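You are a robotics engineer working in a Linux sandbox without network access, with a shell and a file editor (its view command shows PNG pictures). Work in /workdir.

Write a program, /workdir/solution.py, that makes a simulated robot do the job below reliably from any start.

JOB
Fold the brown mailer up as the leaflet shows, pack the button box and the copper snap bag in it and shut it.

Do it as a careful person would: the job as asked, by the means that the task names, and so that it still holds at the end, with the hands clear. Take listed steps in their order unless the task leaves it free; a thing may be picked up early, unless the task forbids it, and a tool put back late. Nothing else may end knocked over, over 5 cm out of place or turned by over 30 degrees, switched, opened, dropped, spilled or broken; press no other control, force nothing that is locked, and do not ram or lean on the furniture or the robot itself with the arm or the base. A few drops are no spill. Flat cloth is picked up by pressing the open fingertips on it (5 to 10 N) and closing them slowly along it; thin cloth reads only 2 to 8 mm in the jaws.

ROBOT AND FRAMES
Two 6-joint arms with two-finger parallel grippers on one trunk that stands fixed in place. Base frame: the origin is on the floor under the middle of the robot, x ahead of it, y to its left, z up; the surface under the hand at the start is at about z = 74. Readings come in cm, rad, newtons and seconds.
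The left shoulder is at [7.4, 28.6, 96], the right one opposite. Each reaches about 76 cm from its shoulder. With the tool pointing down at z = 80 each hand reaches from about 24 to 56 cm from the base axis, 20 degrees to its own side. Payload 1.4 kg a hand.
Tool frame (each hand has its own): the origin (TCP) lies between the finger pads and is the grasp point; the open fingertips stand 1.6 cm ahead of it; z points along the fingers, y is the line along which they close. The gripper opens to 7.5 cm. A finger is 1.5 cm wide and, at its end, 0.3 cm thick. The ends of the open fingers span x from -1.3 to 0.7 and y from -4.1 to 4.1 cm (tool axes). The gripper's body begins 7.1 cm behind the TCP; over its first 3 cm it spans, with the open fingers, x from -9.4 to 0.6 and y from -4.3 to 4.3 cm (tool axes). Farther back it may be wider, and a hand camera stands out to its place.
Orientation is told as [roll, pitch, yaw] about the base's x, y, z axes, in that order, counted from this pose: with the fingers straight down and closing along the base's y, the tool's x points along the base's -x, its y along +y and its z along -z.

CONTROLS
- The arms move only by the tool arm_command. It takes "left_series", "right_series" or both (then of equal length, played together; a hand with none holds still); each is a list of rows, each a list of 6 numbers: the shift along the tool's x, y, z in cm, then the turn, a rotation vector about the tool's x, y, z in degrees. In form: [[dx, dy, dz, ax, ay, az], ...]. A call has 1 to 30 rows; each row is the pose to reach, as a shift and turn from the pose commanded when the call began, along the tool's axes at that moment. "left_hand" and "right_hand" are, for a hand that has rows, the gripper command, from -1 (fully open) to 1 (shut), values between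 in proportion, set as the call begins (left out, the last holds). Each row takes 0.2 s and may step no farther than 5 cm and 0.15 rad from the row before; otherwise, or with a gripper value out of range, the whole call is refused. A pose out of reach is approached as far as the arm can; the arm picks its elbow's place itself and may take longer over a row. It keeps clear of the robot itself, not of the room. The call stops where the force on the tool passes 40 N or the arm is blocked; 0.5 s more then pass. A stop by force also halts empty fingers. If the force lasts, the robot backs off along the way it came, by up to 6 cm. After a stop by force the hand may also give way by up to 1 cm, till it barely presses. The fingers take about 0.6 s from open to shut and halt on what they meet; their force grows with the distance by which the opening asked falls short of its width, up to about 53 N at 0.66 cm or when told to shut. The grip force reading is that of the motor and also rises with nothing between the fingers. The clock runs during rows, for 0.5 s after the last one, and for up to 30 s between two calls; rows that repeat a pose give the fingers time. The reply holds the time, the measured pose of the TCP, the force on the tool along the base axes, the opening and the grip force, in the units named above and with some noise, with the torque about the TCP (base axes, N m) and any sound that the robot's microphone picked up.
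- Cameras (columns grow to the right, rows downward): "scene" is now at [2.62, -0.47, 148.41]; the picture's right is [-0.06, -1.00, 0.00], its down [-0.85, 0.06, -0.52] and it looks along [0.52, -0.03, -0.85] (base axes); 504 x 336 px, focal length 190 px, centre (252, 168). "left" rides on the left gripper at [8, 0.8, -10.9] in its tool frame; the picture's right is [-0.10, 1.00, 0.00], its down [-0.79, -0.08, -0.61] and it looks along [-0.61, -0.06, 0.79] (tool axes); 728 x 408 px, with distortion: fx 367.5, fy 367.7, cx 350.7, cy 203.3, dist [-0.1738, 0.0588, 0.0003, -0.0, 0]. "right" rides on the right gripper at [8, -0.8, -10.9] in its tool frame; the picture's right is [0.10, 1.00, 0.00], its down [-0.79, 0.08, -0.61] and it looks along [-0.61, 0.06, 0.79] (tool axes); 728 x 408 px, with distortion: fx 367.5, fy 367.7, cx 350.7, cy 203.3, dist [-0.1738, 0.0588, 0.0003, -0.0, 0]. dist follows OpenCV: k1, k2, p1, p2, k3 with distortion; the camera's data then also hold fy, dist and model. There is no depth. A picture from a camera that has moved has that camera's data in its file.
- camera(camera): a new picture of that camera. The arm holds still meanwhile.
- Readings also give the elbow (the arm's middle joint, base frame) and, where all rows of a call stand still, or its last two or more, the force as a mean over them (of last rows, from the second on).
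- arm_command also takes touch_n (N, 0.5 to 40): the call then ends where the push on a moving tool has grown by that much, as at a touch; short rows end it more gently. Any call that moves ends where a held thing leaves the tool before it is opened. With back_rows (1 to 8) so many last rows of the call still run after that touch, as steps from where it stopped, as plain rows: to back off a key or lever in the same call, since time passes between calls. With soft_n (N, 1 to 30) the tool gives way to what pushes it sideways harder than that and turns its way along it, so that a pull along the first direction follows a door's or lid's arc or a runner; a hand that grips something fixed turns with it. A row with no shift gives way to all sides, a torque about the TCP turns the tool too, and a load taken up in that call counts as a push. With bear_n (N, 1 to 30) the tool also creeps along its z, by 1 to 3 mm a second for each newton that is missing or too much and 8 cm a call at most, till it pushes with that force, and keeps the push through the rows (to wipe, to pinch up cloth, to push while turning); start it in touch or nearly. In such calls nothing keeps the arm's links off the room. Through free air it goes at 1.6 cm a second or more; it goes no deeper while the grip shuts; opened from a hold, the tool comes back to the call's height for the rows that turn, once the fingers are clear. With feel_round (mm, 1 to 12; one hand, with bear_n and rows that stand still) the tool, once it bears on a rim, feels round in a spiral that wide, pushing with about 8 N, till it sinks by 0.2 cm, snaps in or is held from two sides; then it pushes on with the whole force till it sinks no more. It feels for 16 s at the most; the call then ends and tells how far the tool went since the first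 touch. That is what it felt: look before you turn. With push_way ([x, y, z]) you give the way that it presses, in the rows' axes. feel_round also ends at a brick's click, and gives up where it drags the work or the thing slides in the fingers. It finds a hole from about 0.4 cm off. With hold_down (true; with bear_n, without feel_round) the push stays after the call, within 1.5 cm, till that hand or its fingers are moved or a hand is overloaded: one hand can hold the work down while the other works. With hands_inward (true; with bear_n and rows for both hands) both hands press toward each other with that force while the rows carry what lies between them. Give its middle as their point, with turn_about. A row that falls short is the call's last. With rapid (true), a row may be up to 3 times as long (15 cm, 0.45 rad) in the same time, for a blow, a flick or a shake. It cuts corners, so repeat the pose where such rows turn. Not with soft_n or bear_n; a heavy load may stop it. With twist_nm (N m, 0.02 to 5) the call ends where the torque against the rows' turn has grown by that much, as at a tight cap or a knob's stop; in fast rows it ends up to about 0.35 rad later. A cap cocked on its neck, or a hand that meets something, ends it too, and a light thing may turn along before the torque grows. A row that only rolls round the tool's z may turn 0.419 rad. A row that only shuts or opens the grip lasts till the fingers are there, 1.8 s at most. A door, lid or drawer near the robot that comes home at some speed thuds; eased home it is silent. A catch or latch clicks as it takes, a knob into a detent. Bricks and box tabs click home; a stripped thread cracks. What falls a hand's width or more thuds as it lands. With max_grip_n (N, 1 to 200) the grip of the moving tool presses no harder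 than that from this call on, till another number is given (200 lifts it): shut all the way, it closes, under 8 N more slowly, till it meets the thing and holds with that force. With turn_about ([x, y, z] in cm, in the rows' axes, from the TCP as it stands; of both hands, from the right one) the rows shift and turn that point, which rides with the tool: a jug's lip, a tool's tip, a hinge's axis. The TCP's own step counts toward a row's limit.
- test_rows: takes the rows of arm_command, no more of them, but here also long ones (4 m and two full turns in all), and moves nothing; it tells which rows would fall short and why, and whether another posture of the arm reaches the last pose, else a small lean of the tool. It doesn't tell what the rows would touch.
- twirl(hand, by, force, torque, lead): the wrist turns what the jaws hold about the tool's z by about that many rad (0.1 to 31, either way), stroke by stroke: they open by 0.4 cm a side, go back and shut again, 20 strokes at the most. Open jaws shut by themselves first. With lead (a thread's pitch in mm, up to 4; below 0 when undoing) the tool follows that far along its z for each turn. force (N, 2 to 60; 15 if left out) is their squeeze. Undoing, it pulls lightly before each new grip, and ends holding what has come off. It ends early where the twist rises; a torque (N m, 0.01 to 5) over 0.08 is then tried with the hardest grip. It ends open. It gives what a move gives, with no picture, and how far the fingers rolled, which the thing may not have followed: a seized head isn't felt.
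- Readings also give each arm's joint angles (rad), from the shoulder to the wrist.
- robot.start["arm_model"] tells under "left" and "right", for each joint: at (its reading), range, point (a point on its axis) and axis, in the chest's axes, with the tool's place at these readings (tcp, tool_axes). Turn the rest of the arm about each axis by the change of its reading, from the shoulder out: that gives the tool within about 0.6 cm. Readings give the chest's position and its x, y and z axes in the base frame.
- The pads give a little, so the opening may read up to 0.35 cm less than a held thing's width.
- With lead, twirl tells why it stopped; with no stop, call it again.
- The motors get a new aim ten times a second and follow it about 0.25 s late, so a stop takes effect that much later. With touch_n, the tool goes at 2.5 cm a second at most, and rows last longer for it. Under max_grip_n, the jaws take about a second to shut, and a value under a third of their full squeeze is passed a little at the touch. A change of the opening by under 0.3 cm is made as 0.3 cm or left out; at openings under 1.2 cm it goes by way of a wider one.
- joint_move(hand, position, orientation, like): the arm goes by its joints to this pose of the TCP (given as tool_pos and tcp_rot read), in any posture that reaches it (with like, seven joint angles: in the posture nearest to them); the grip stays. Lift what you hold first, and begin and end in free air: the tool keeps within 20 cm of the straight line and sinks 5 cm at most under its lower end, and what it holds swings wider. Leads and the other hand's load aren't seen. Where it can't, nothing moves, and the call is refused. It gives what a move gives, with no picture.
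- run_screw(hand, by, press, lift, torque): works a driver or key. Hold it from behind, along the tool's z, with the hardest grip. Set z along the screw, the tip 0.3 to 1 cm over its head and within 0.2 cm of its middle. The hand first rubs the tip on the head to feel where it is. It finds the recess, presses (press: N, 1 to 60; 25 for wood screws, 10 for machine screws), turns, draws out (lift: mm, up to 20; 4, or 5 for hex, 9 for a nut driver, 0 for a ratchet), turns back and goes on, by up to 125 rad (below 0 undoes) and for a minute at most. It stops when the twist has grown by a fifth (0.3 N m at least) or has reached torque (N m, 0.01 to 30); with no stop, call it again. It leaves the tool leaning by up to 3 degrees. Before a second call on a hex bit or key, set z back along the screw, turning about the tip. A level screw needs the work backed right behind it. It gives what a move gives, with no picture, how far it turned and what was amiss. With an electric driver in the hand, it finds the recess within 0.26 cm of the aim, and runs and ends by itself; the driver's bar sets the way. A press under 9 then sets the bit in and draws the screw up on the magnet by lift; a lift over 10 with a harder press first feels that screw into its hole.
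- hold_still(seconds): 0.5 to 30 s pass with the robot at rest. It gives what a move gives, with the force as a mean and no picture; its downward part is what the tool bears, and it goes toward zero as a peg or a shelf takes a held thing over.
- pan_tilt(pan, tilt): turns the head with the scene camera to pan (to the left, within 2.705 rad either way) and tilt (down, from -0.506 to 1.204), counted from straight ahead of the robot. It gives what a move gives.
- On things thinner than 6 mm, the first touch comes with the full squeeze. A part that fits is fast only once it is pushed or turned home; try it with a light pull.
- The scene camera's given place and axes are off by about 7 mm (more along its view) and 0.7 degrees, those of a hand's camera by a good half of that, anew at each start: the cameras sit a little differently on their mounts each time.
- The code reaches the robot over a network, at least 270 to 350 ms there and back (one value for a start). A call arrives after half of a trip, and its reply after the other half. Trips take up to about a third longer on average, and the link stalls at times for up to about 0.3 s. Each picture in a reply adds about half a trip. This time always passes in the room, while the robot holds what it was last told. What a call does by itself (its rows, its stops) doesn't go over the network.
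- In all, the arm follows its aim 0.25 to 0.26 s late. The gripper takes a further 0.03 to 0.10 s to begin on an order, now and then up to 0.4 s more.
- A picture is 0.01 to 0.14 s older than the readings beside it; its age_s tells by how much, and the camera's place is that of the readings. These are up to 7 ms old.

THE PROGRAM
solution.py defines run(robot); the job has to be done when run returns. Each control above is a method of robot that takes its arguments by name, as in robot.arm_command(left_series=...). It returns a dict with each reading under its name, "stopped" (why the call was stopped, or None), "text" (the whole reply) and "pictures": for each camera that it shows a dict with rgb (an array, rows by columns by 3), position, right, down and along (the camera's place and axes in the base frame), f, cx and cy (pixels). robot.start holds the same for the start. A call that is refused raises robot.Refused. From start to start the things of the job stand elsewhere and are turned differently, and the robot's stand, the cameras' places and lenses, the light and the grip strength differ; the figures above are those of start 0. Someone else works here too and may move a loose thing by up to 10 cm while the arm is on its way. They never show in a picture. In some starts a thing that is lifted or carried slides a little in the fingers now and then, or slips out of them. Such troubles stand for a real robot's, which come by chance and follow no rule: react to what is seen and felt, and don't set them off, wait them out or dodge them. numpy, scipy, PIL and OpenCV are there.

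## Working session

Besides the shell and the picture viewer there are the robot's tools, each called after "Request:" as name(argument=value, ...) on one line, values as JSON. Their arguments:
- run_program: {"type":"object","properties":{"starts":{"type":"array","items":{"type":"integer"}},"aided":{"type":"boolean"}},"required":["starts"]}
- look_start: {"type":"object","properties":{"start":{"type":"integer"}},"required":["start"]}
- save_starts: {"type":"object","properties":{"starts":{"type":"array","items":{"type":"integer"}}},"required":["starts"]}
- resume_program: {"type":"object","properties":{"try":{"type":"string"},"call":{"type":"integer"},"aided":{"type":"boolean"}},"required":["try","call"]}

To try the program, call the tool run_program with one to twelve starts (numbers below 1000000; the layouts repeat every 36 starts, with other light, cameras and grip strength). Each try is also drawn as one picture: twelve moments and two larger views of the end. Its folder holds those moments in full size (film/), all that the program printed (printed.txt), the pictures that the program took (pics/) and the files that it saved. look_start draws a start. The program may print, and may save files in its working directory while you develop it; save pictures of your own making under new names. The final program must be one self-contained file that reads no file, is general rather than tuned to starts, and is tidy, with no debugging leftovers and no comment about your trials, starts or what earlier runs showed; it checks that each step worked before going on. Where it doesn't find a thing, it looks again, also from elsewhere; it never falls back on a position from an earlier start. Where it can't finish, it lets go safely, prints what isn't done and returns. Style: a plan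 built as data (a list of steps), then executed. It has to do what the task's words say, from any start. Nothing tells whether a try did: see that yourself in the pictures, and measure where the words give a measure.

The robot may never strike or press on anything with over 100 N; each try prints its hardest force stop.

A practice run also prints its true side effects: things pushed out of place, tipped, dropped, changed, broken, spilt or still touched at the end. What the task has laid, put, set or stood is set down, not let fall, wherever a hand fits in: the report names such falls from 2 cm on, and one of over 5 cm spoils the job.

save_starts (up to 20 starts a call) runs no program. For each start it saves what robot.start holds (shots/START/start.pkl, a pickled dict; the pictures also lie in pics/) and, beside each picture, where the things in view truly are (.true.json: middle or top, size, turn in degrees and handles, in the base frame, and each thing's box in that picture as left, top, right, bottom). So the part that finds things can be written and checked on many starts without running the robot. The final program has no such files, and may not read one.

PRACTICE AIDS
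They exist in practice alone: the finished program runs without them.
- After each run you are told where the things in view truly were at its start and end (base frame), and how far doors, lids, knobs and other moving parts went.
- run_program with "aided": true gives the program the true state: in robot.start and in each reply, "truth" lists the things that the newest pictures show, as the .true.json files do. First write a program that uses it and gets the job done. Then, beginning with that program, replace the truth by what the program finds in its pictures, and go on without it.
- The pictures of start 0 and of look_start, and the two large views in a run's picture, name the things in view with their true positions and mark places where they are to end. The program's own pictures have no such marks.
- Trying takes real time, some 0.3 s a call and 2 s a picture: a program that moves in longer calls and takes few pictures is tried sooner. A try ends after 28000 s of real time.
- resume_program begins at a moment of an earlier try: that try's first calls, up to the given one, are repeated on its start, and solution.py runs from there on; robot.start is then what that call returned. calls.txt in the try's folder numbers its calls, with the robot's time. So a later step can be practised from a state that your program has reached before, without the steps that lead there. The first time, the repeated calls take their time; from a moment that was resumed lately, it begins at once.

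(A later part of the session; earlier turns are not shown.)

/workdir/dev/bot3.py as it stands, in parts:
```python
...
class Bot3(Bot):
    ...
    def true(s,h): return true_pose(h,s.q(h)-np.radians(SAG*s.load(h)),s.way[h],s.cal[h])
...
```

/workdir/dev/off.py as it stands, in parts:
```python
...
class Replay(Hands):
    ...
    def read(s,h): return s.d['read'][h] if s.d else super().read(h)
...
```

```bash
cd /workdir; cat dev/steps.py
```

```text
def other(h): return 'left' if h=='right' else 'right'
def lift(b,h,d,x,hinge,edge,k0,top,a=0,squeeze=15,press=15,dwell=5,inset=2):
    R=flap(d,x); s=np.sign(np.cross(-UP,x)@-np.array(d,float)); L=edge-hinge; r=float(np.clip(hinge+L*cosd(k0)-6.85,hinge-inset,hinge-.35)); flat=k0<6; g0=hinge+L*cosd(k0)-r+.65
    def chord(k): e=np.array([hinge+L*cosd(k)-r,L*sind(k)]); return np.hypot(*e),np.degrees(np.arctan2(e[1],e[0]))
    t0=2.3 if flat else 0
    def both(gap):
        A=R(r,.3,t0,gap/2,a,(0,-press)); B=R(r+gap,0,t0,-gap/2,a,(0,-3*flat)); return Aim(A.T,A.W+B.W)
    def at(k):
        c,e=chord(k); return R(r,.3,t0-e+chord(k0)[1],(c*cosd(chord(k0)[1])-.35)/2,a,(0,-press))
    b.to(h,R(r,3+L*sind(k0),t0,g0/2,a),grip(g0)); b.do(h,[R(r,.3,t0,g0/2,a),both(g0)],step=1)
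    b.do(h,[both(hinge+L*cosd(k0)-r-.2)]*2,grip(4.8),max_grip_n=squeeze); b.look(h,'pinched',s); b.log('   outer',b.tip(h,-s),b.last[h+'_grasp_force'])
    b.do(h,[at(k) for k in np.linspace(k0,top,int((top-k0)/8)+2)[1:]]+[at(top)]*dwell,rstep=.148); b.look(h,'top',s)
    t=t0-chord(top)[1]+chord(k0)[1]
    b.do(h,[R(r,.3,t,3.75,a)],-1,max_grip_n=200); b.do(h,[R(r,3,t,3.75,a),R(r,7,-5,3.75,a)],step=2.5); b.look(h,'free',s); b.sync()
def angs(b): return {'front':89,'back':87,'tuck':58,**truth_state(b.truth)[1]}
def drag(b,h,d,x,hinge,edge,ang,M1,a=0):
    R=flap(d,x); e=max(ang,32); k=edge-hinge-2; r,w=hinge+k*cosd(ang),.15+k*sind(ang)
    at=lambda back:R(r+back*cosd(e),w+back*sind(e),90-e,0,a)
    b.to(h,R(r+4,w+7,90-e,0,a),grip(2.4)); b.do(h,[at(4),at(0)]); b.do(h,[at(0)]*3,1,max_grip_n=200); b.look(h,'gripped')
    M0=b.M; G=at(0); c0,c1=ap(M0,G.T[:3,3]),ap(M1,G.T[:3,3]); dy=wrap(yaw(M1)-yaw(M0)); P=[]
    for k in np.linspace(0,1,9):
        Rm=rotv(UP,yaw(M0)+dy*k); P.append(tf(c0*(1-k)+c1*k-Rm@G.T[:3,3]+.3*UP,Rm)@G)
    b.do(h,P+[M1@G],world=True); b.M=M1; b.look(h,'moved')
    b.do(h,[at(0)]*2,grip(2.4)); b.do(h,[at(4),R(r+4,w+7,90-e,0,a)],step=2.5); b.look(h,'let go'); b.sync()
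def hold(b,h,R,r,t,a=0,f=14,w=.3):
    b.to(h,R(r+3,w+6,t,0,a),1); b.do(h,[R(r,w+1,t,0,a),R(r,w+.14,t,0,a),R(r,w+.14,t,0,a,(0,-f))],step=1.2); b.look(h,'hold')
def arcw(R,hinge,rad,ks,t=55,a=0): return [R(hinge+rad*cosd(k),.15+rad*sind(k),t,0,a) for k in ks]
def swing(R,hinge,rad,ks,M,t=55,a=0,off=.25):
    rad=np.broadcast_to(rad,len(ks))
    return [R(hinge+r*cosd(k)+off*sind(k),.15+r*sind(k)-off*cosd(k),t,0,a,(-M/r*sind(k),M/r*cosd(k))) for r,k in zip(rad,ks)]
def flap(d,x,p=0):
    d=np.array(d,float); x=np.array(x,float); s=np.sign(np.cross(-UP,x)@-d)
    def R(r,w,t,y=0,a=0,F=(0,0)):
        z=-d*sind(t)-UP*cosd(t)
        return aim(d*r+UP*w+x*a,z*cosd(p)-x*sind(p),x*cosd(p)+z*sind(p),s*y,d*F[0]+UP*F[1]+x*(F[2] if len(F)>2 else 0))
    return R
def turn(b,h,M1):
    """carry the box by its front wall"""
    for _ in range(3):
        b.sync(); M0=b.M; dy=wrap(yaw(M1)-yaw(M0))
        if abs(dy)<4 and np.linalg.norm((M1-M0)[:3,3])<1.5: return
        k=angs(b)['front']; best=None
        for sx in (1,-1):
            for a in (-4,4):
                G=aim([a,-5.17-3.5*cosd(k),3.6],-UP,[sx,0,0]); P=[]
                for f in np.linspace(0,1,19):
                    A=tf(M0[:3,3]*(1-f)+M1[:3,3]*f+.2*UP,rotv(UP,yaw(M0)+dy*f))@G; m=ik(h,A.T)[1].min()
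                    if m<6: break
                    P.append(A)
                if best is None or len(P)>len(best[1]): best=G,P
        G,P=best; up=lambda A,z:tf(UP*z)@A; b.log('> turn',len(P))
        b.to(h,up(G,6),grip(3)); b.do(h,G); b.do(h,[G]*3,1,max_grip_n=200)
        b.do(h,P+[up(P[-1],-.2)],world=True); b.do(h,[up(P[-1],-.2)]*2,grip(3),world=True); b.do(h,up(P[-1],7),world=True,step=2.5)
        b.pic('scene')
def hold2(b,h,s,f=12):
    """press the base from side s"""
    t=33; z=np.array([-s*sind(t),0,-cosd(t)]); A=lambda w,F=0,back=0:aim(np.array([s*2,-.7,.3+w])-z*back,z,[s,0,0],F=(0,0,-F),low=True)
    b.to(h,A(3,0,9),1); b.do(h,[A(1),A(0),A(0,f)]); b.look(h,'hold')
    return [A(0),A(1),A(3,0,9)]
def ear(b,h,s,e,top=147):
    """e=-1 front, 1 back"""
    R=flap([s,0,0],[0,-1,0],22); v0=5.17+2.4*cosd(angs(b)['front' if e<0 else 'back']-6)
    def at(k,rad=3.7,M=0,w=2.4):
        off=.65*abs(cosd(k))+.3
        return R(8.47+rad*cosd(k)+off*sind(k),w,50,0,-e*(v0-rad*sind(k)+off*cosd(k)),(-M/rad*sind(k),0,e*M/rad*cosd(k)))
    b.to(h,at(-18,6.5,w=7),1); b.do(h,[at(-18,6),at(-18)],step=2)
    b.do(h,[at(k,M=4) for k in np.linspace(0,top,10)]); b.look(h,'ear top')
    b.call('hold_still',seconds=5)
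    b.do(h,[at(k) for k in np.linspace(top,75,5)]+[R(15,5,50,0,-e*2)],step=2); b.look(h,'ear off')
def hold3(b,h,s,f=10,t=45):
    """grip the front wall from side s and press it down"""
    z=np.array([-s*sind(t),0,-cosd(t)]); k=angs(b)['front']
    A=lambda k,F=0,back=0:aim(np.array([s*4.,-5.17-4.8*cosd(k),4.5])-z*back,z,[s,0,0],F=(0,0,-F))
    b.to(h,A(k,0,7),grip(2.6)); b.do(h,[A(k),A(90)]); b.do(h,[A(90)]*3,1,max_grip_n=200); b.do(h,A(90,f)); b.look(h,'hold')
    def release(): b.do(h,A(90)); b.do(h,[A(90)]*2,grip(2)); b.do(h,A(90,0,8),step=2.5)
    def tilt(deg):
        p=np.array([s*8.83,0,0]); R=rotv([0,s,0],deg); b.do(h,tf(p-R@p,R)@A(90,f*(deg==0))); b.look(h,f'tilt {deg}')
    release.tilt=tilt
    return release
def straighten(b,h,s,t=62):
    z=np.array([-s*sind(t),0,-cosd(t)]); k=angs(b)['back']; w=10.5
    A=lambda v,back=0:aim(np.array([s*6.3,v,w])-z*back,z,[s,0,0])
    v=5.17+(w+1.5)/np.tan(np.radians(k))-1
    b.to(h,A(v,9),-1); b.do(h,[A(v),A(.6)],step=2); b.look(h,'back up')
    b.do(h,[A(5),A(5,9)],step=2); b.look(h,'off')
def crease(b,h,s,rel,a=1,c=2.6):
    R=flap([s,0,0],[0,-1,0],22); e=lambda a:np.array([cosd(a),sind(a)])
    def at(o,f,t=55,M=8,c=c):
        P=np.array([8.83,.15])+6.1*e(o)+.67*e(o+f*.8)+c*e(o+f)+.45*e(o+f-90)
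        d=P-[8.83,.15] if o<90 else c*e(o+f); F=M*np.array([-d[1],d[0]])/(d@d)
        return R(*P,t,0,a,F)
    b.to(h,R(25,7,55,0,a),1); rel.tilt(5); b.do(h,[R(23.5,.8,55,0,a),R(20.3,.8,55,0,a)],step=1.2); rel.tilt(0)
    b.do(h,[at(o,15,c=np.interp(o,[24,72],[4.5,c])) for o in range(0,86,12)]+[at(91,f) for f in (15,35,55,75,92)]); b.look(h,'level')
    b.call('hold_still',seconds=3); b.look(h,'held')
    b.do(h,[at(90,80,M=0),at(75,70,M=0),at(60,60,M=0),at(45,40,M=0)],step=2.5); b.look(h,'free')
def roll(b,h,s,a=.8):
    R=flap([s,0,0],[0,-1,0],31); n='R' if s>0 else 'L'; e=lambda a:np.array([cosd(a),sind(a)]); o0=angs(b)['outer'+n]
    def at(o,t,gap,rho=4.8,f=0,back=0):
        P=np.array([8.83,.15])+rho*e(o)+.2*e(o-90)+back*e(90-t); return R(*P,t,-gap/2,a,f*e(o+90))
    def ride(t,gap,depth,back=0): return R(*(np.array([9.,6.3])-(depth-back)*e(90-t)),t,-gap/2,a)
    b.do(h,at(o0-8,126-o0,5,back=6),grip(5),step=2.5)
    b.do(h,[at(o0-8,126-o0,5)]+[at(o,118-o,5,f=2) for o in np.linspace(o0,91,5)]); b.look(h,'upright',s)
    b.do(h,[at(91,0,5,4.6,f=1),ride(-16,5,1.8)]); b.look(h,'38 down',s)
    b.do(h,[ride(-16,3.8,2.6)]*2,grip(3.8)); b.look(h,'54 down',s)
    b.do(h,[ride(-16,2.8,3)]*2,grip(2.8)); b.look(h,'70 down',s)
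    b.do(h,[ride(-16,1.9,3)]*4,1,max_grip_n=25); b.look(h,'shut',s)
    for t in (0,-20): b.do(h,ride(t,1-3*sind(t),3)); b.look(h,f'rock {t}',s)
    b.do(h,[ride(-8,1.5,3)]*2,grip(3),max_grip_n=200); b.look(h,'open',s); b.do(h,ride(-8,1.5,3,8),step=2.5)
def holdlid(b,h,s,t=70,f=5):
    z=np.array([-s*sind(t),0,-cosd(t)]); H=np.array([0,5.2,6.25])
    def A(k=0,F=0,back=0):
        R=rotv([1,0,0],k); return tf(H-R@H,R)@aim(np.array([s*6.3,5.25,10.])-z*back,z,[s,0,0],F=(0,0,-F))
    b.to(h,A(back=10),grip(3)); b.do(h,A(),step=2); b.do(h,[A()]*3,1,max_grip_n=200); b.do(h,A(0,f)); b.look(h,'lid held')
    return A
def side(s,t,p):
    z=np.array([-s*sind(t),0,-cosd(t)]); x=np.array([0,-1.,0]); return z*cosd(p)-x*sind(p),x*cosd(p)+z*sind(p)
def tuck(b,h,s,top=185):
    def at(k,M=0,rad=4.2,u=3.,up=0):
        d=np.array([0,-sind(k),cosd(k)]); n=np.array([0,-cosd(k),-sind(k)])
        return aim([s*u,5.25,16.2+up]+rad*d-(.45+.3*abs(cosd(k)))*n,*side(s,62,np.interp(k,[0,130],[8,44])),F=M/rad*n)
    b.to(h,at(-10,u=12,up=6),1); b.do(h,[at(-10,up=4),at(-10)],step=2)
    for k0,k1 in ((10,90),(105,150),(160,top)):
        b.do(h,[at(k,10) for k in np.linspace(k0,k1,int((k1-k0)/15)+2)]); b.look(h,f'tuck {k1}')
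    b.call('hold_still',seconds=5); b.look(h,'held')
    b.do(h,[at(k) for k in np.linspace(170,80,7)]+[at(80,u=12,up=3)],step=2.5); b.look(h,'off')
def wing(b,h,s,top=168,k0=0):
    H=np.array([0,5.2,6.25]); Rk=rotv([1,0,0],k0)
    def at(k,M=0,rad=4.1,w=11.8):
        d=np.array([s*cosd(k),-sind(k),0]); n=np.array([-s*sind(k),-cosd(k),0])
        return tf(H-Rk@H,Rk)@aim([s*7.73,5.25,w]+rad*d-(.3+.6*abs(cosd(k)))*n,*side(s,72,np.interp(k,[0,150],[8,42])),F=M/rad*n)
    b.to(h,at(-20,rad=8,w=15),1); b.do(h,[at(-20,rad=7),at(-20)],step=2)
    for ka,k1 in ((0,90),(105,top)):
        b.do(h,[at(k,7) for k in np.linspace(ka,k1,int((k1-ka)/15)+2)]); b.look(h,f'wing {k1}')
    b.call('hold_still',seconds=5); b.look(h,'held')
    b.do(h,[at(k) for k in np.linspace(top-15,80,6)]+[at(40,rad=8)],step=2.5); b.look(h,'off')
def wedge(s,u=2.,lean=28):
    """aims for the hand that straddles the crease between lid and tuck"""
    e=lambda a:np.array([0,-sind(a),cosd(a)]); H=np.array([s*u,5.2,6.25])
    def A(P,phi,y,F=(0,0,0)):
        z=np.array([0,sind(phi),-cosd(phi)]); x=np.array([s,0,0.]); R=frame(z*cosd(lean)-x*sind(lean),x)
        return aim(P,R[:,2],R[:,0],y*np.sign(R[1,1]),F)
    def front(k,th,phi,gap,rad,M=0,Ml=None):
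        C=H+9.93*e(k); F=M/rad*e(k+th+90)
        if Ml is not None: F=F+(Ml/9.93-F@e(k+90))*e(k+90)
        return A(C+rad*e(k+th)+.2*e(k+th-90),phi,-gap/2,F)
    def back(k,phi,gap,rad,F=0,off=.2): return A(H+(9.93-rad)*e(k)+off*e(k-90),phi,gap/2,F*e(k+90))
    return front,back
def tuck2(b,h,s,k=5):
    front,back=wedge(s); ph=lambda th:np.interp(th,[0,110],[22,-6])
    b.to(h,tf([0,1,4.5])@front(k,-15,22,4.2,3.4),grip(4.2)); b.do(h,front(k,-15,22,4.2,3.4),step=2)
    b.do(h,[front(k,th,ph(th),4.2,3.4,12) for th in np.linspace(10,70,5)]); b.look(h,'tuck 70')
    b.do(h,[front(k,th,ph(th),4.2,3.4,12) for th in np.linspace(80,108,3)]); b.look(h,'tuck 108')
    b.do(h,[front(k,108,-6,3.6,3.4,13)]*2,grip(3.6)); b.look(h,'wedge')
def shut(b,h,s):
    front,back=wedge(s); ph=lambda k:np.interp(k,[5,70],[-6,34])
    for k0,k1 in ((12,30),(38,55),(62,70)):
        b.do(h,[front(k,112,ph(k),3.6,3.3,15,12) for k in np.linspace(k0,k1,3)]); b.look(h,f'lid {k1}')
    b.do(h,[back(72,15,3.6,2.8,2),back(74,5,3.6,2.8,2)]); b.look(h,'rolled')
    b.do(h,[back(k,5,3.6,2.8,3) for k in (80,85)]); b.look(h,'85')
    b.do(h,back(90,5,3.6,2.8,6)); b.look(h,'90')
    b.call('hold_still',seconds=5); b.look(h,'held')
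    b.do(h,back(90,5,3.6,2.8,0,6),step=2); b.look(h,'off')
def tuck(b,h,s,top=175,M=13.5):
    def at(k,M=0,rad=4.3,u=3.,up=0):
        d=np.array([0,-sind(k),cosd(k)]); n=np.array([0,-cosd(k),-sind(k)])
        return aim([s*u,5.25,16.2+up]+rad*d-(.45+.3*abs(cosd(k)))*n,*side(s,62,np.interp(k,[0,130],[8,44])),F=M/rad*n)
    b.to(h,at(-10,u=12,up=6),1); b.do(h,[at(-10,up=4),at(-10)],step=2)
    for k0,k1 in ((10,60),(75,105),(120,140),(155,top)):
        b.do(h,[at(k,M) for k in np.linspace(k0,k1,int((k1-k0)/15)+2)]); b.look(h,f'tuck {k1}')
    b.call('hold_still',seconds=5); b.look(h,'held')
    b.do(h,[at(k) for k in np.linspace(top-10,80,7)]+[at(80,u=12,up=3)],step=2.5); b.look(h,'off')
def onwedge(b,h,s):
    front,back=wedge(s)
    b.to(h,tf([0,.5,5])@front(0,100,-3,4.4,3.3),grip(4.4)); b.do(h,front(0,100,-3,4.4,3.3),step=2); b.look(h,'on',-1)
    b.do(h,[front(2,110,-3,3.6,3.3,12,12)]*2,grip(3.6)); b.look(h,'wedge',-1)
def tuck(b,h,s,top=100,M=13.5):
    def at(k,M=0,rad=4.3,u=3.,up=0):
        d=np.array([0,-sind(k),cosd(k)]); n=np.array([0,-cosd(k),-sind(k)])
        return aim([s*u,5.25,16.2+up]+rad*d-(.45+.3*abs(cosd(k)))*n,*side(s,62,np.interp(k,[0,130],[8,44])),F=M/rad*n)
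    b.to(h,at(-10,u=12,up=6),1); b.do(h,[at(-10,up=4),at(-10)],step=2)
    b.do(h,[at(k,M) for k in np.linspace(10,top,8)]); b.look(h,'tuck')
    b.call('hold_still',seconds=5); b.look(h,'held')
    b.do(h,[at(80,6),at(60),at(45),at(45,u=12,up=3)],step=2.5); b.look(h,'off')
def onwedge(b,h,s,th=60):
    front,back=wedge(s)
    b.to(h,tf([0,.5,4])@front(0,th,10,4.6,3.7),grip(4.6)); b.do(h,front(0,th,10,4.6,3.7),step=2); b.look(h,'on',-1)
    b.do(h,[front(6,t,np.interp(t,[60,110],[10,0]),4.6,3.7,np.interp(t,[60,100],[2,13.5])) for t in (70,80,90,100,110)]); b.look(h,'down',-1)
    b.do(h,[front(8,112,-3,3.9,3.6,14,13)]*2,grip(3.9)); b.look(h,'wedge',-1)
def shut(b,h,s):
    front,back=wedge(s); ph=lambda k:np.interp(k,[8,30,70],[-3,2,34])
    def at(k):
        A=front(k,112,ph(k),3.9,3.6); F=np.array([0,.3,-15.5/(9.93*sind(k)+3.6*sind(k+112))]); B=front(k,112,ph(k),3.9,3.6,1); 
        r=ap(A.T,[0,0,1.6])-A.T[:3,3]; return Aim(A.T,np.r_[F,np.cross(r,F)])
    for k0,k1 in ((15,30),(38,55),(62,70)):
        b.do(h,[at(k) for k in np.linspace(k0,k1,3)]); b.look(h,f'lid {k1}')
    b.do(h,[back(72,15,3.9,2.8,2),back(74,5,3.9,2.8,2)]); b.look(h,'rolled')
    b.do(h,[back(k,5,3.9,2.8,3) for k in (80,85)]); b.look(h,'85')
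    b.do(h,back(90,5,3.9,2.8,8)); b.look(h,'90')
    b.call('hold_still',seconds=8); b.look(h,'held')
    b.do(h,back(90,5,3.9,2.8,0,6),step=2); b.look(h,'off')
def ontuck(s,t=60):
    z=np.array([-s*sind(t),0,-cosd(t)]); H=np.array([0,5.2,6.25]); C=np.array([0,5.2,16.2])
    def A(th,k=0,F=0,back=0,M=0):
        R=rotv([1,0,0],k); Q=rotv([1,0,0],th); a=tf(C-Q@C,Q)@aim(np.array([s*4.3,5.2,19.1])-z*back,z,[s,0,0])
        f=np.array([0,0,-F]); return tf(H-R@H,R)@Aim(a.T,np.r_[f,np.cross(C+[s*4.3,0,0]-a.T[:3,3],f)+[M,0,0]])
    return A
def holdtuck(b,h,s,f=5):
    A=ontuck(s); th=angs(b)['tuck']
    b.to(h,A(th,back=9),grip(3.5)); b.do(h,A(th),step=2); b.do(h,[A(th)]*3,1,max_grip_n=200); b.do(h,A(th,F=f)); b.look(h,'tuck held')
    def release(): b.do(h,A(th)); b.do(h,[A(th)]*2,grip(3)); b.do(h,A(th,back=9),step=2.5)
    return release
def rolltuck(b,h,s,top=98,f=5):
    A=ontuck(s)
    b.do(h,[A(t,0,f,M=13) for t in (40,55)],rstep=.14); b.look(h,'55')
    b.do(h,[A(t,0,f,M=13) for t in (70,85,top)],rstep=.14); b.look(h,'top')
    b.call('hold_still',seconds=5); b.look(h,'held')
    b.do(h,[A(80,0,3,M=7),A(62)],rstep=.14); b.do(h,[A(62)]*2,grip(3)); b.do(h,A(62,back=9),step=2.5); b.look(h,'off')
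def press(b,h,s,f=10):
    A=lambda w,F=0:aim([0,-3,6.4+w],[-s*sind(20),0,-cosd(20)],[s,0,0],F=(0,0,-F),low=True)
    b.to(h,A(5),1); b.do(h,[A(.5),A(0,f)]); b.look(h,'pressed'); b.call('hold_still',seconds=4); b.look(h,'held'); b.do(h,[A(0),A(5)]); b.look(h,'off')
```

```bash
cd /workdir; for f in e11 e12 e13 e14 e17 e18; do echo "#### $f"; cat dev/$f.py; done
```

```text
#### e11
def run(robot):
    b=Bot3(robot,31); X=[-1,0,0]
    b.park(); b.pic('scene'); b.sync()
    for i in range(3):
        k=angs(b)['tuck']
        if k<18: lift(b,'left',[0,1,0],X,21.2,26.75,k,45 if k<6 else 58,2.5)
    if angs(b)['tuck']<12: return
    drag(b,'left',[0,1,0],X,21.2,26.75,angs(b)['tuck'],tf([40,-6,74]),2.5)
    b.park('left'); b.pic('scene'); b.sync()
    for i in range(3):
        k=angs(b)['front']
        if k<18: lift(b,'right',[0,-1,0],X,5.17,11.21,k,45 if k<6 else 58,4)
    b.park(); b.pic('scene')
#### e12
def run(robot):
    b=Bot3(robot,31); X=[-1,0,0]; b.sync(); f,k='right','left'
    F,B=flap([0,-1,0],X),flap([0,1,0],X)
    hold(b,k,B,2.5,55,0,12)
    b.to(f,F(14,7,55,0,2.3),1); b.do(f,[F(12.5,.6,55,0,2.3),F(9.9,.6,55,0,2.3)],step=1.2)
    b.do(f,swing(F,5.17,4.8,range(15,91,15),13,a=2.3)); b.look(f,'90')
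    b.do(f,swing(F,5.17,4.8,range(105,136,15),15,a=2.3)); b.look(f,'135')
    r,w=5.17+4.6*cosd(138),.15+4.6*sind(138)
    b.do(f,F(r,w,62,0,2.3,(-6,-12))); b.look(f,'pressed')
    b.do(k,[B(2.5,.5,55),B(5,4,55),B(29,7,55),B(28,.6,55),B(24.4,.6,55)],step=2.5)
    b.do(k,swing(B,5.17,[19.2,19,18.7,18.4],[12,24,36,48],12)); b.look(k,'48')
    b.do(k,swing(B,5.17,[18.2,18],[62,76],14)); b.look(k,'76')
    b.do(k,swing(B,5.17,[17.7,17.4,17.2],[88,100,110],14)); b.look(k,'110')
    b.call('hold_still',seconds=4)
    b.do(k,swing(B,5.17,[17.5,18,19,21,22],[100,85,70,58,45],0)+[B(22,5,58)],step=3); b.look(k,'off')
    if angs(b)['back']<25: return
    b.do(k,swing(B,5.17,5.3,[25],0,t=58)); b.look(k,'under')
    b.do(k,swing(B,5.17,5.3,[40,55,70,85,100],14)); b.look(k,'100')
    b.do(k,swing(B,5.17,5.3,[112,125,138],16)); b.look(k,'138')
    r,w=5.17+5.1*cosd(143),.15+5.1*sind(143)
    b.do(k,B(r,w,62,0,0,(-7,-14))); b.look(k,'pressed')
    b.call('hold_still',seconds=8); b.look(k,'held')
    b.run(**{k:B(r,w,62,0,0,(-9,-20)),f:F(5.17+4.6*cosd(143),.15+4.6*sind(143),62,0,2.3,(-9,-20))}); b.call('hold_still',seconds=8); b.look(k,'held more')
    b.run(**{k:B(r,w,62,0,0,(-2,-3)),f:F(5.17+4.6*cosd(143),.15+4.6*sind(143),62,0,2.3,(-2,-3))})
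    b.run(**{k:swing(B,5.17,5.3,[137,120,105,90,75],0)+[B(14,9,55)],f:swing(F,5.17,4.8,[137,120,105,90,75],0,a=2.3)+[F(14,9,55)]}); b.look(f,'off')
    b.park(); b.pic('scene'); b.look(f,'end')
#### e13
def run(robot):
    b=Bot3(robot,31); b.sync(); S=((-1,'left','L'),(1,'right','R'))
    turn(b,'right',tf([43.5,0,74],rotv(UP,-90)))
    b.park(); b.pic('scene'); b.sync()
    for s,h,n in S:
        b.park(h); rel=hold3(b,other(h),-s)
        ear(b,h,s,-1); ear(b,h,s,1)
        if s>0: b.log('> call',b.n); crease(b,h,s,rel); b.log('> call',b.n); roll(b,h,s)
        rel(); b.park(); b.pic('scene'); b.sync(); b.look(h,'end')
#### e14
def run(robot):
    b=Bot3(robot,31); b.sync()
    for s,h in ((-1,'left'),):
        rel=hold3(b,other(h),-s); crease(b,h,s,rel)
        roll(b,h,s); rel(); b.park(); b.pic('scene'); b.sync(); b.look(h,'end')
    b.log('> call',b.n)
    A=holdlid(b,'left',-1); tuck(b,'right',1); wing(b,'right',1); b.park('right'); b.pic('scene')
#### e17
def run(robot):
    b=Bot3(robot,31); b.pic('scene'); b.sync()
    A=holdlid(b,'left',-1); wing(b,'right',1,158); tuck(b,'right',1,103)
    rel=holdtuck(b,'right',1,3)
    b.do('left',A()); b.do('left',[A()]*2,grip(3)); b.do('left',A(back=10),step=2.5); b.look('right','released')
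    wing(b,'left',-1,158); rel()
    b.park(); b.pic('scene'); b.look('right','end'); b.log('> call',b.n); b.sync()
    onwedge(b,'right',1)
    shut(b,'right',1); b.park(); b.pic('scene'); b.call('hold_still',seconds=20); b.pic('scene'); b.look('right','end')
#### e18
def run(robot):
    b=Bot3(robot,31); b.M=tf([41.7,-1,74],rotv(UP,-90)); b.truth['brown mailer']=dict(centre=[41.7,-1,74],yaw=-90)
    press(b,'right',1); b.pic('right'); b.park(); b.pic('scene'); b.call('hold_still',seconds=30); b.pic('scene'); b.look('right','end'); print(b.truth.keys())
```

```bash
cd /workdir; cat dev/g1.py dev/off.py dev/mk.sh dev/mont.py; wc -l dev/bot3.py dev/bot2.py
```

```text
import pickle, time
def run(robot):
    t0=time.time(); H=Hands(robot); n=[0]; truth={}
    def pic(c,tag):
        r=H.call('camera',camera=c); n[0]+=1
        for t in r.get('truth') or []: truth[t['name']]=t
        pickle.dump(dict(pic=r['pictures'][c],cam=c,tag=tag,way=dict(H.way),read={h:H.read(h) for h in HANDS},gap={h:H.gap(h) for h in HANDS},truth=dict(truth)),open(f'p{n[0]:02d}_{c}.pkl','wb'))
    def fly(aims): H.move({h:[Aim(T) for T in joint_path(h,H.goal[h].T,a.T,.1)] for h,a in aims.items()},None,4.6,8)
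    pickle.dump({k:v for k,v in robot.start.items()},open('start.pkl','wb'))
    for h in HANDS: H.swing_to(h,PARKED[h])
    H.call('pan_tilt',pan=0.,tilt=1.); pic('scene','survey')
    t=truth['brown mailer']; M=on_table(*t['centre'][:2],t['yaw']); c=np.clip(apply(M,[0,6,0]),[41,-8,0],[48,8,99])
    for v in [(25,10,-50,45),(20,0,-110,34),(20,20,-30,34),(55,20,30,34),(40,0,30,26)]:
        fly({h:sighting(h,c-2*s*Y,*v) for h,s in SIDE.items()})
        for h in HANDS: pic(h,'cal')
    fly({h:sighting(h,np.array([43,0,79]),25,10,-50,45) for h in HANDS})
    for c in ('scene',)+HANDS: pic(c,'look')
    A={}
    for h,name in (('right','button box'),('left','copper snap bag')):
        p=np.array(truth[name]['centre']); b=yaw_of(frame(UP,p-arm_base(h)))
        A[h]=tip_aim(p+8*UP,rot(UP,b)@rot(Y,-31)@-UP,rot(UP,b)@-X)
    fly(A)
    for h in HANDS: pic(h,'item')
    print(H.reply['t'],time.time()-t0,t0%10000)
import pickle,glob,time,sys,os
exec(''.join(open(f).read() for f in sorted(glob.glob('/workdir/src/[a-y]_*.py'))))
np.set_printoptions(precision=2,suppress=True,linewidth=200)
def overlay(view,rgb,frames,reach=None,k=1):
    im=cv2.resize(rgb,None,fx=k,fy=k,interpolation=cv2.INTER_CUBIC); fr=cv2.resize(view.free,None,fx=k,fy=k)<.5; im[fr]=im[fr]//2+np.array([0,0,60],np.uint8)
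    own,P,uv,n,on=view.edges(frames); pt=lambda q:tuple((((q+.5)*k-.5)*16).round().astype(int))
    for q,o in zip(uv,on): cv2.circle(im,pt(q),14,(255,0,255) if o else (0,0,255),-1,cv2.LINE_AA,4)
    if reach:
        for q in view.match(frames,reach)[2]: cv2.circle(im,pt(q),10,(0,255,0),-1,cv2.LINE_AA,4)
    return im if view.camera=='scene' else im[::-1,::-1]
def sheet(ims,cols,out='v/a.png',k=1):
    h=max(i.shape[0] for i in ims); w=max(i.shape[1] for i in ims); W=np.zeros((h*((len(ims)+cols-1)//cols),w*cols,3),np.uint8)
    for i,im in enumerate(ims): W[i//cols*h:i//cols*h+im.shape[0],i%cols*w:i%cols*w+im.shape[1]]=im
    cv2.imwrite('/workdir/'+out,cv2.resize(W,None,fx=k,fy=k,interpolation=cv2.INTER_AREA)[...,::-1])
class Replay(Hands):
    def __init__(s,start):
        class R: pass
        r=R(); r.start=start; s.d=None; super().__init__(r)
    def load(s,f):
        s.d=pickle.load(open(f,'rb')); s.way=s.d['way']; s.command=dict(s.d['read']); return s.d
    def read(s,h): return s.d['read'][h] if s.d else super().read(h)
    def gap(s,h): return s.d['gap'][h]
    def call(s,c,**k): return dict(pictures={s.d['cam']:s.d['pic']})
#!/bin/sh
cd /workdir/dev; cat "$@" > ../solution.py
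import sys,glob
from PIL import Image,ImageDraw
# mont.py out cols scale files...
out,cols,sc=sys.argv[1],int(sys.argv[2]),float(sys.argv[3]); fs=sys.argv[4:]
ims=[]
for f in fs:
    im=Image.open(f).convert('RGB')
    if 'left' in f.split('/')[-1] or 'right' in f.split('/')[-1]: im=im.rotate(180)
    k=sc*408/im.height
    im=im.resize((int(im.width*k),int(im.height*k)),Image.LANCZOS); ImageDraw.Draw(im).text((3,3),f.split('/')[-1][:-4],fill=(255,255,0)); ims.append(im)
w=max(i.width for i in ims); h=max(i.height for i in ims)
W=Image.new('RGB',(w*cols,h*((len(ims)+cols-1)//cols)))
for i,im in enumerate(ims): W.paste(im,((i%cols)*w,(i//cols)*h))
W.save(out)
  102 dev/bot3.py
   75 dev/bot2.py
  177 total
```

```bash
cd /workdir; cat dev/bot3.py; grep -n "def truth_state" -A22 dev/*.py | head -40; python3 -c "
import json,glob
f=sorted(glob.glob('shots/0/pics/*scene*.true.json'))[0]; print(open(f).read()[:3000])"
```

```text
from scipy.spatial import cKDTree
SKIP=['base']+[('finger',k+n) for k in ('outer','top','inner','fear','bear') for n in 'LR']
STIFF=np.array([1.3,1.3,1.3,.19,.19,.18]); UP=np.array([0,0,1.])
sind=lambda a:np.sin(np.radians(a)); cosd=lambda a:np.cos(np.radians(a))
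def yaw(M): return np.degrees(np.arctan2(M[1,0],M[0,0]))
def wrap(a): return (a+180)%360-180
def grip(gap): return float(np.clip(1-gap/3.75,-1,1))
class Aim:
    """tool pose T with the wrench W (N, N cm about the TCP) that the tool is to exert there"""
    def __init__(s,T,W=np.zeros(6)): s.T=T; s.W=W
    def __rmatmul__(s,M): return Aim(M@s.T,np.r_[M[:3,:3]@s.W[:3],M[:3,:3]@s.W[3:]])
    __array_ufunc__=None
def aim(p,z,x,y=0,F=(0,0,0),depth=1.6,low=False):
    R=frame(z,x); r=R@[0,y,depth]; p=np.array(p,float)+(UP*(.65*abs(R[2,0])+.17*abs(R[2,1])) if low else 0)
    return Aim(tf(p-r,R),np.r_[F,np.cross(r,F)])
def between(A,B,step,turn):
    d=B.T[:3,3]-A.T[:3,3]; rv=Rot.from_matrix(A.T[:3,:3].T@B.T[:3,:3]).as_rotvec()
    n=max(1,int(np.ceil(max((np.linalg.norm(d)+np.linalg.norm(B.W[:3]-A.W[:3])/4)/step,np.linalg.norm(rv)/turn)-1e-6)))
    return [Aim(tf(A.T[:3,3]+d*k,A.T[:3,:3]@Rot.from_rotvec(rv*k).as_matrix()),A.W*(1-k)+B.W*k) for k in np.arange(1,n+1)/n]
def jac(h,q):
    pt,ax=chain(h,q); return np.c_[np.cross(ax,fk(h,q)[:3,3]-pt),ax]/100
class Bot3(Bot):
    def __init__(s,robot,n):
        super().__init__(robot); c=pickle.load(open('/workdir/dev/cal.pkl','rb')); s.cal={h:c[str(n),h] for h in HANDS}
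        s.way={h:np.zeros(6) for h in HANDS}; s.trim={h:np.zeros(6) for h in HANDS}; s.M=np.eye(4); s.close={}
        if robot.start["t"]>0 and not os.path.exists("/workdir/dev/nojm"):
            for h in HANDS: s.jm(h,s.meas(h))
        s.goal={h:Aim(s.true(h)) for h in HANDS}
    def q(s,h): return ik(h,s.meas(h))[0]
    def load(s,h):
        """joint torques that the tool exerts"""
        d=np.degrees(ik(h,s.cmd[h])[0]-s.q(h)); return STIFF*(d-np.clip(d,-BAND,BAND))
    def push(s,h):
        q=s.q(h); pt,ax=chain(h,q); J=np.cross(ax,ap(s.meas(h),[0,0,1.6])-pt)/100; w=1/(STIFF*BAND)
        return s.M[:3,:3].T@np.linalg.lstsq(J*w[:,None],s.load(h)*w,rcond=None)[0]
    def true(s,h): return true_pose(h,s.q(h)-np.radians(SAG*s.load(h)),s.way[h],s.cal[h])
    def joints(s,h,A):
        T=A.T
        for _ in range(3): q=ik(h,T)[0]; T=T@inv(true_pose(h,q,np.zeros(6),s.cal[h]))@A.T
        q,m,_=ik(h,T); return q+np.radians((1/STIFF+SAG)*(jac(h,q)@A.W)),m
    def run(s,left=None,right=None,step=1.5,rstep=.1,tag='',world=False,**kw):
        P={}
        for h,v in (('left',left),('right',right)):
            if v is None: continue
            A=s.goal[h]; way=s.way[h]; q0=s.joints(h,A)[0]; P[h]=[]; worst=np.full(6,99.)
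            for B in (v if isinstance(v,list) else [v]):
                B=B if world else s.M@B
                for C in between(A,B,step,rstep):
                    q,m=s.joints(h,C); way=np.clip(way+np.degrees(q-q0)/.15,-1,1); q0=q; worst=np.minimum(worst,m)
                    P[h].append(fk(h,q+np.radians((BAND+PLAY)*way)))
                    s.near(h,C.T,tag)
                A=B
            if worst.min()<1: s.log('LIMIT',tag,h,worst)
            s.way[h]=way; s.goal[h]=A
        ok=s.move(**P,step=4.9,rstep=.149,tag=tag,**kw)
        if not ok:
            for h in P: s.goal[h]=Aim(s.true(h))
            if 'held thing' in s.last['stopped']: return s.run(*[v[-1] if isinstance(v,list) else v for v in (left,right)],step,rstep,tag,world,**kw)
        return ok
    def near(s,h,T,tag):
        if 'brown mailer' not in s.truth: return
        c=clear(h,T,s.last[h+'_finger_gap'],s.M,truth_state(s.truth)[1],.6,SKIP)
        o='left' if h=='right' else 'right'; A=np.vstack(list(shape(h,T,s.last[h+'_finger_gap']).values())); B=np.vstack(list(shape(o,s.goal[o].T,s.last[o+'_finger_gap']).values()))
        d=cKDTree(A).query(B)[0].min()
        if d<2: c['hands']=round(d,1)
        for k,v in c.items():
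            if not k.startswith('finger'): s.close[k]=float(min(v,s.close.get(k,9)))
    def do(s,h,T,g=None,**kw): return s.run(**{h:T,'g'+h[0]:g},**kw)
    def fly(s,left=None,right=None,gl=None,gr=None,world=False):
        P={h:[Aim(T) for T in jpath(h,s.goal[h].T,A.T if world else s.M@A.T)] for h,A in (('left',left),('right',right)) if A is not None}
        return s.run(**P,gl=gl,gr=gr,step=4.4,rstep=.135,tag='fly',world=True)
    def to(s,h,A,g=None): return s.fly(**{h:A,'g'+h[0]:g})
    def tip(s,h,side=0): return ap(inv(s.M)@s.true(h),[0,side*s.last[h+'_finger_gap']/2,1.6])
    def sync(s): s.M=truth_state(s.truth)[0]
    def ang(s): return ' '.join(f'{k}={v:.0f}' for k,v in truth_state(s.truth)[1].items() if abs(v)>=1.5)
    def look(s,h,tag='',side=0):
        M=truth_state(s.truth)[0]; D=inv(s.M)@M
        A={k:round(v) for k,v in truth_state(s.truth)[1].items()}; old=getattr(s,'old',{}); s.old=A; f=lambda v:','.join(f'{x:.1f}' for x in v)
        s.log('>',tag,'|',' '.join(f'{k}={v}' for k,v in A.items() if v!=old.get(k,0)),'|',h[0],f(s.tip(h,side)),'F',f(s.push(h)),'g',s.last[h+'_finger_gap'],f'slid {f(D[:2,3])} {yaw(D):.0f}' if np.abs(D[:2,3]).max()>.35 or abs(yaw(D))>1.5 else '',s.close or ''); s.close={}
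    def park(s,*hs): s.fly(**{h:Aim(PARK[h]) for h in hs or HANDS},world=True)
def flap(d,x):
    """aim maker for a flap that points along d"""
    d=np.array(d,float); x=np.array(x,float); s=np.sign(np.cross(-UP,x)@-d)
    return lambda r,w,t,y=0,a=0,F=(0,0):aim(d*r+UP*w+x*a,-d*sind(t)-UP*cosd(t),x,s*y,d*F[0]+UP*F[1])
def pry(b,h,R,hinge,edge,a,t,f,top):
    L=edge-hinge
    b.to(h,R(edge+.9,2.5,t,-3.75,a),-1); b.do(h,[R(edge+.9,.1,t,-3.75,a),R(edge+.9,.1,t,-3.75,a,(0,-2.5))],step=.8); b.look(h,'down',-1)
    b.do(h,[R(edge-.2,.1,t,-3.75,a,(-1,-1.5)),R(edge,.1,t,-3.75,a,(-f,-1.5))],step=.5); b.look(h,f'pushed {t} {f}',-1)
    A=lambda k:R(hinge+L*cosd(k),.1+L*sind(k),t+k,-3.75,a,(-f*cosd(k)-.5*sind(k),.5*cosd(k)-f*sind(k)))
    b.do(h,[A(k) for k in np.linspace(0,top/3,3)[1:]],step=3); b.look(h,'1/3',-1)
    b.do(h,[A(k) for k in np.linspace(top/3,top,5)[1:]],step=3); b.look(h,'top',-1)
    b.do(h,R(edge+1.5,L*sind(top)*.7,t+top,-3.75,a)); b.look(h,'free',-1); b.sync()
def pinch(b,h,d,x,edge,a=0,squeeze=8,press=22,top=36):
    R=flap(d,x); s=np.sign(np.cross(-UP,x)@-np.array(d,float)); r=edge-6.85
    def both(t,gap):
        A=R(r,.3,t,gap/2,a,(0,-press)); B=R(r+gap,0,t,-gap/2,a,(0,-3)); return Aim(A.T,A.W+B.W)
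    b.to(h,R(r,2.5,2.3,3.75,a),-1); b.do(h,[R(r,.3,2.3,3.75,a),both(2.3,7.5)],step=1); b.look(h,'down',s); b.log('   outer',b.tip(h,-s))
    b.do(h,[both(2.3,6.9)]*4,1,max_grip_n=squeeze); b.look(h,'pinched',s); b.log('   outer',b.tip(h,-s),b.last[h+'_grasp_force'])
    for t0,t1 in ((2.3,-8),(-8,-top)):
        gap=b.last[h+'_finger_gap']
        b.do(h,[R(r,.3,t,gap/2,a,(0,-press)) for t in np.linspace(t0,t1,4)[1:]],rstep=.07); b.look(h,f't {t1}',s)
    b.do(h,[R(r,.3,t1,3.75,a)],-1,max_grip_n=200); b.do(h,[R(r,3,t1,3.75,a),R(r,7,-10,3.75,a)],step=2.5); b.look(h,'free',s); b.sync()
dev/model.py:31:def truth_state(tr):
dev/model.py-32-    t=tr['brown mailer']; M=tf([*t['centre'][:2],74.],rotv([0,0,1],t['yaw']))
dev/model.py-33-    return M,{k:tr['brown mailer '+v]['now'] for k,v in TN.items() if 'brown mailer '+v in tr}
{"time_s": 0.0, "things": [{"name": "brown mailer", "centre": [50.9, -8.9, 74.1], "size": [17.6, 10.3, 0.3], "yaw": 96.0, "tilt": 0, "foot_top_z": [74.0, 74.3], "box": [246, 149, 287, 172]}, {"name": "button box", "centre": [39.8, -39.4, 74.9], "size": [7.5, 4.5, 1.8], "yaw": 35.0, "tilt": 0, "foot_top_z": [74.0, 75.8], "box": [328, 168, 350, 187]}, {"name": "brown mailer inside", "top": [50.5, -9.0, 74.3], "size": [13.2, 7.6], "yaw": 96.0}, {"name": "copper snap bag", "centre": [42.7, 19.9, 74.9], "size": [5.1, 8.8, 1.7], "yaw": -64.0, "tilt": 1, "foot_top_z": [73.9, 75.8], "box": [195, 174, 210, 190]}, {"name": "brown mailer left lid wing", "centre": [35.8, -20.6, 74.1], "handles": [[35.0, -22.8, 74.1]], "moves": "turns", "axis": [-0.99, -0.11, 0.0], "pivot": [35.7, -18.3, 74.1], "now": 0.0, "shut_open": [90.0, 0.0], "box": [289, 180, 305, 199]}, {"name": "brown mailer left back ear", "centre": [44.0, -20.5, 74.1], "handles": [[44.6, -22.1, 74.1]], "moves":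 "turns", "axis": [-0.99, -0.11, 0.0], "pivot": [43.6, -18.3, 74.1], "now": 0.0, "shut_open": [90.0, 0.0], "box": [287, 167, 299, 179]}, {"name": "brown mailer right lid wing", "centre": [33.6, -0.8, 74.1], "handles": [[32.4, 1.2, 74.1]], "moves": "turns", "axis": [0.99, 0.11, 0.0], "pivot": [34.0, -3.0, 74.1], "now": 0.0, "shut_open": [90.0, 0.0], "box": [243, 186, 258, 206]}, {"name": "brown mailer lid", "centre": [34.7, -10.7, 74.1], "moves": "turns", "axis": [-0.11, 0.99, 0.0], "pivot": [39.7, -10.1, 74.1], "now": -0.0, "shut_open": [90.0, 0.0], "box": [254, 180, 295, 208]}, {"name": "brown mailer left inner wall", "centre": [52.9, -27.4, 74.1], "handles": [[53.1, -29.6, 74.1]], "moves": "turns", "axis": [-0.99, -0.11, 0.0], "pivot": [52.6, -24.4, 74.1], "now": -0.0, "shut_open": [90.0, 0.0], "box": [296, 146, 313, 165]}, {"name": "brown mailer tuck flap", "centre": [27.1, -11.5, 74.1], "handles": [[25.2, -11.7, 74.1]], "moves": "turns", "axis": [-0.11, 0.99, 0.0], "pivot": [29.8, -11.2, 74.1], "now": -0.0, "shut_open": [90.0, 0.0], "box": [259, 201, 297, 220]}, {"name": "brown mailer left wall top", "centre": [52.5, -24.1, 74.1], "moves": "turns", "axis": [-0.99, -0.11, 0.0], "pivot": [52.5, -23.8, 74.1], "now": -0.0, "shut_open": [90.0, 0.0]}, {"name": "brown mailer left outer wall", "centre": [52.2, -20.7, 74.1], "moves": "turns", "axis": [-0.99, -0.11, 0.0], "pivot": [51.8, -17.7, 74.1], "now": -0.0, "shut_open": [90.0, 0.0], "box": [282, 147, 300, 168]}, {"name": "brown mailer back wall", "centre": [42.7, -9.8, 74.1], "moves": "turns", "axis": [-0.11, 0.99, 0.0], "pivot": [45.7, -9.5, 74.1], "now": -0.0, "shut_open": [90.0, 0.0], "box": [252, 168, 290, 186]}, {"name": "brown mailer right back ear", "centre": [41.7, 0.9, 74.1], "handles": [[41.9, 2.6, 74.1]], "moves":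 "turns", "axis": [0.99, 0.11, 0.0], "pivot": [41.7, -1.4, 74.1], "now": 0.0, "shut_open": [90.0, 0.0], "box": [239, 174, 248, 186]}, {"name": "brown mailer right wall top", "centre": [49.2, 6.3, 74.1], "moves": "turns", 
```

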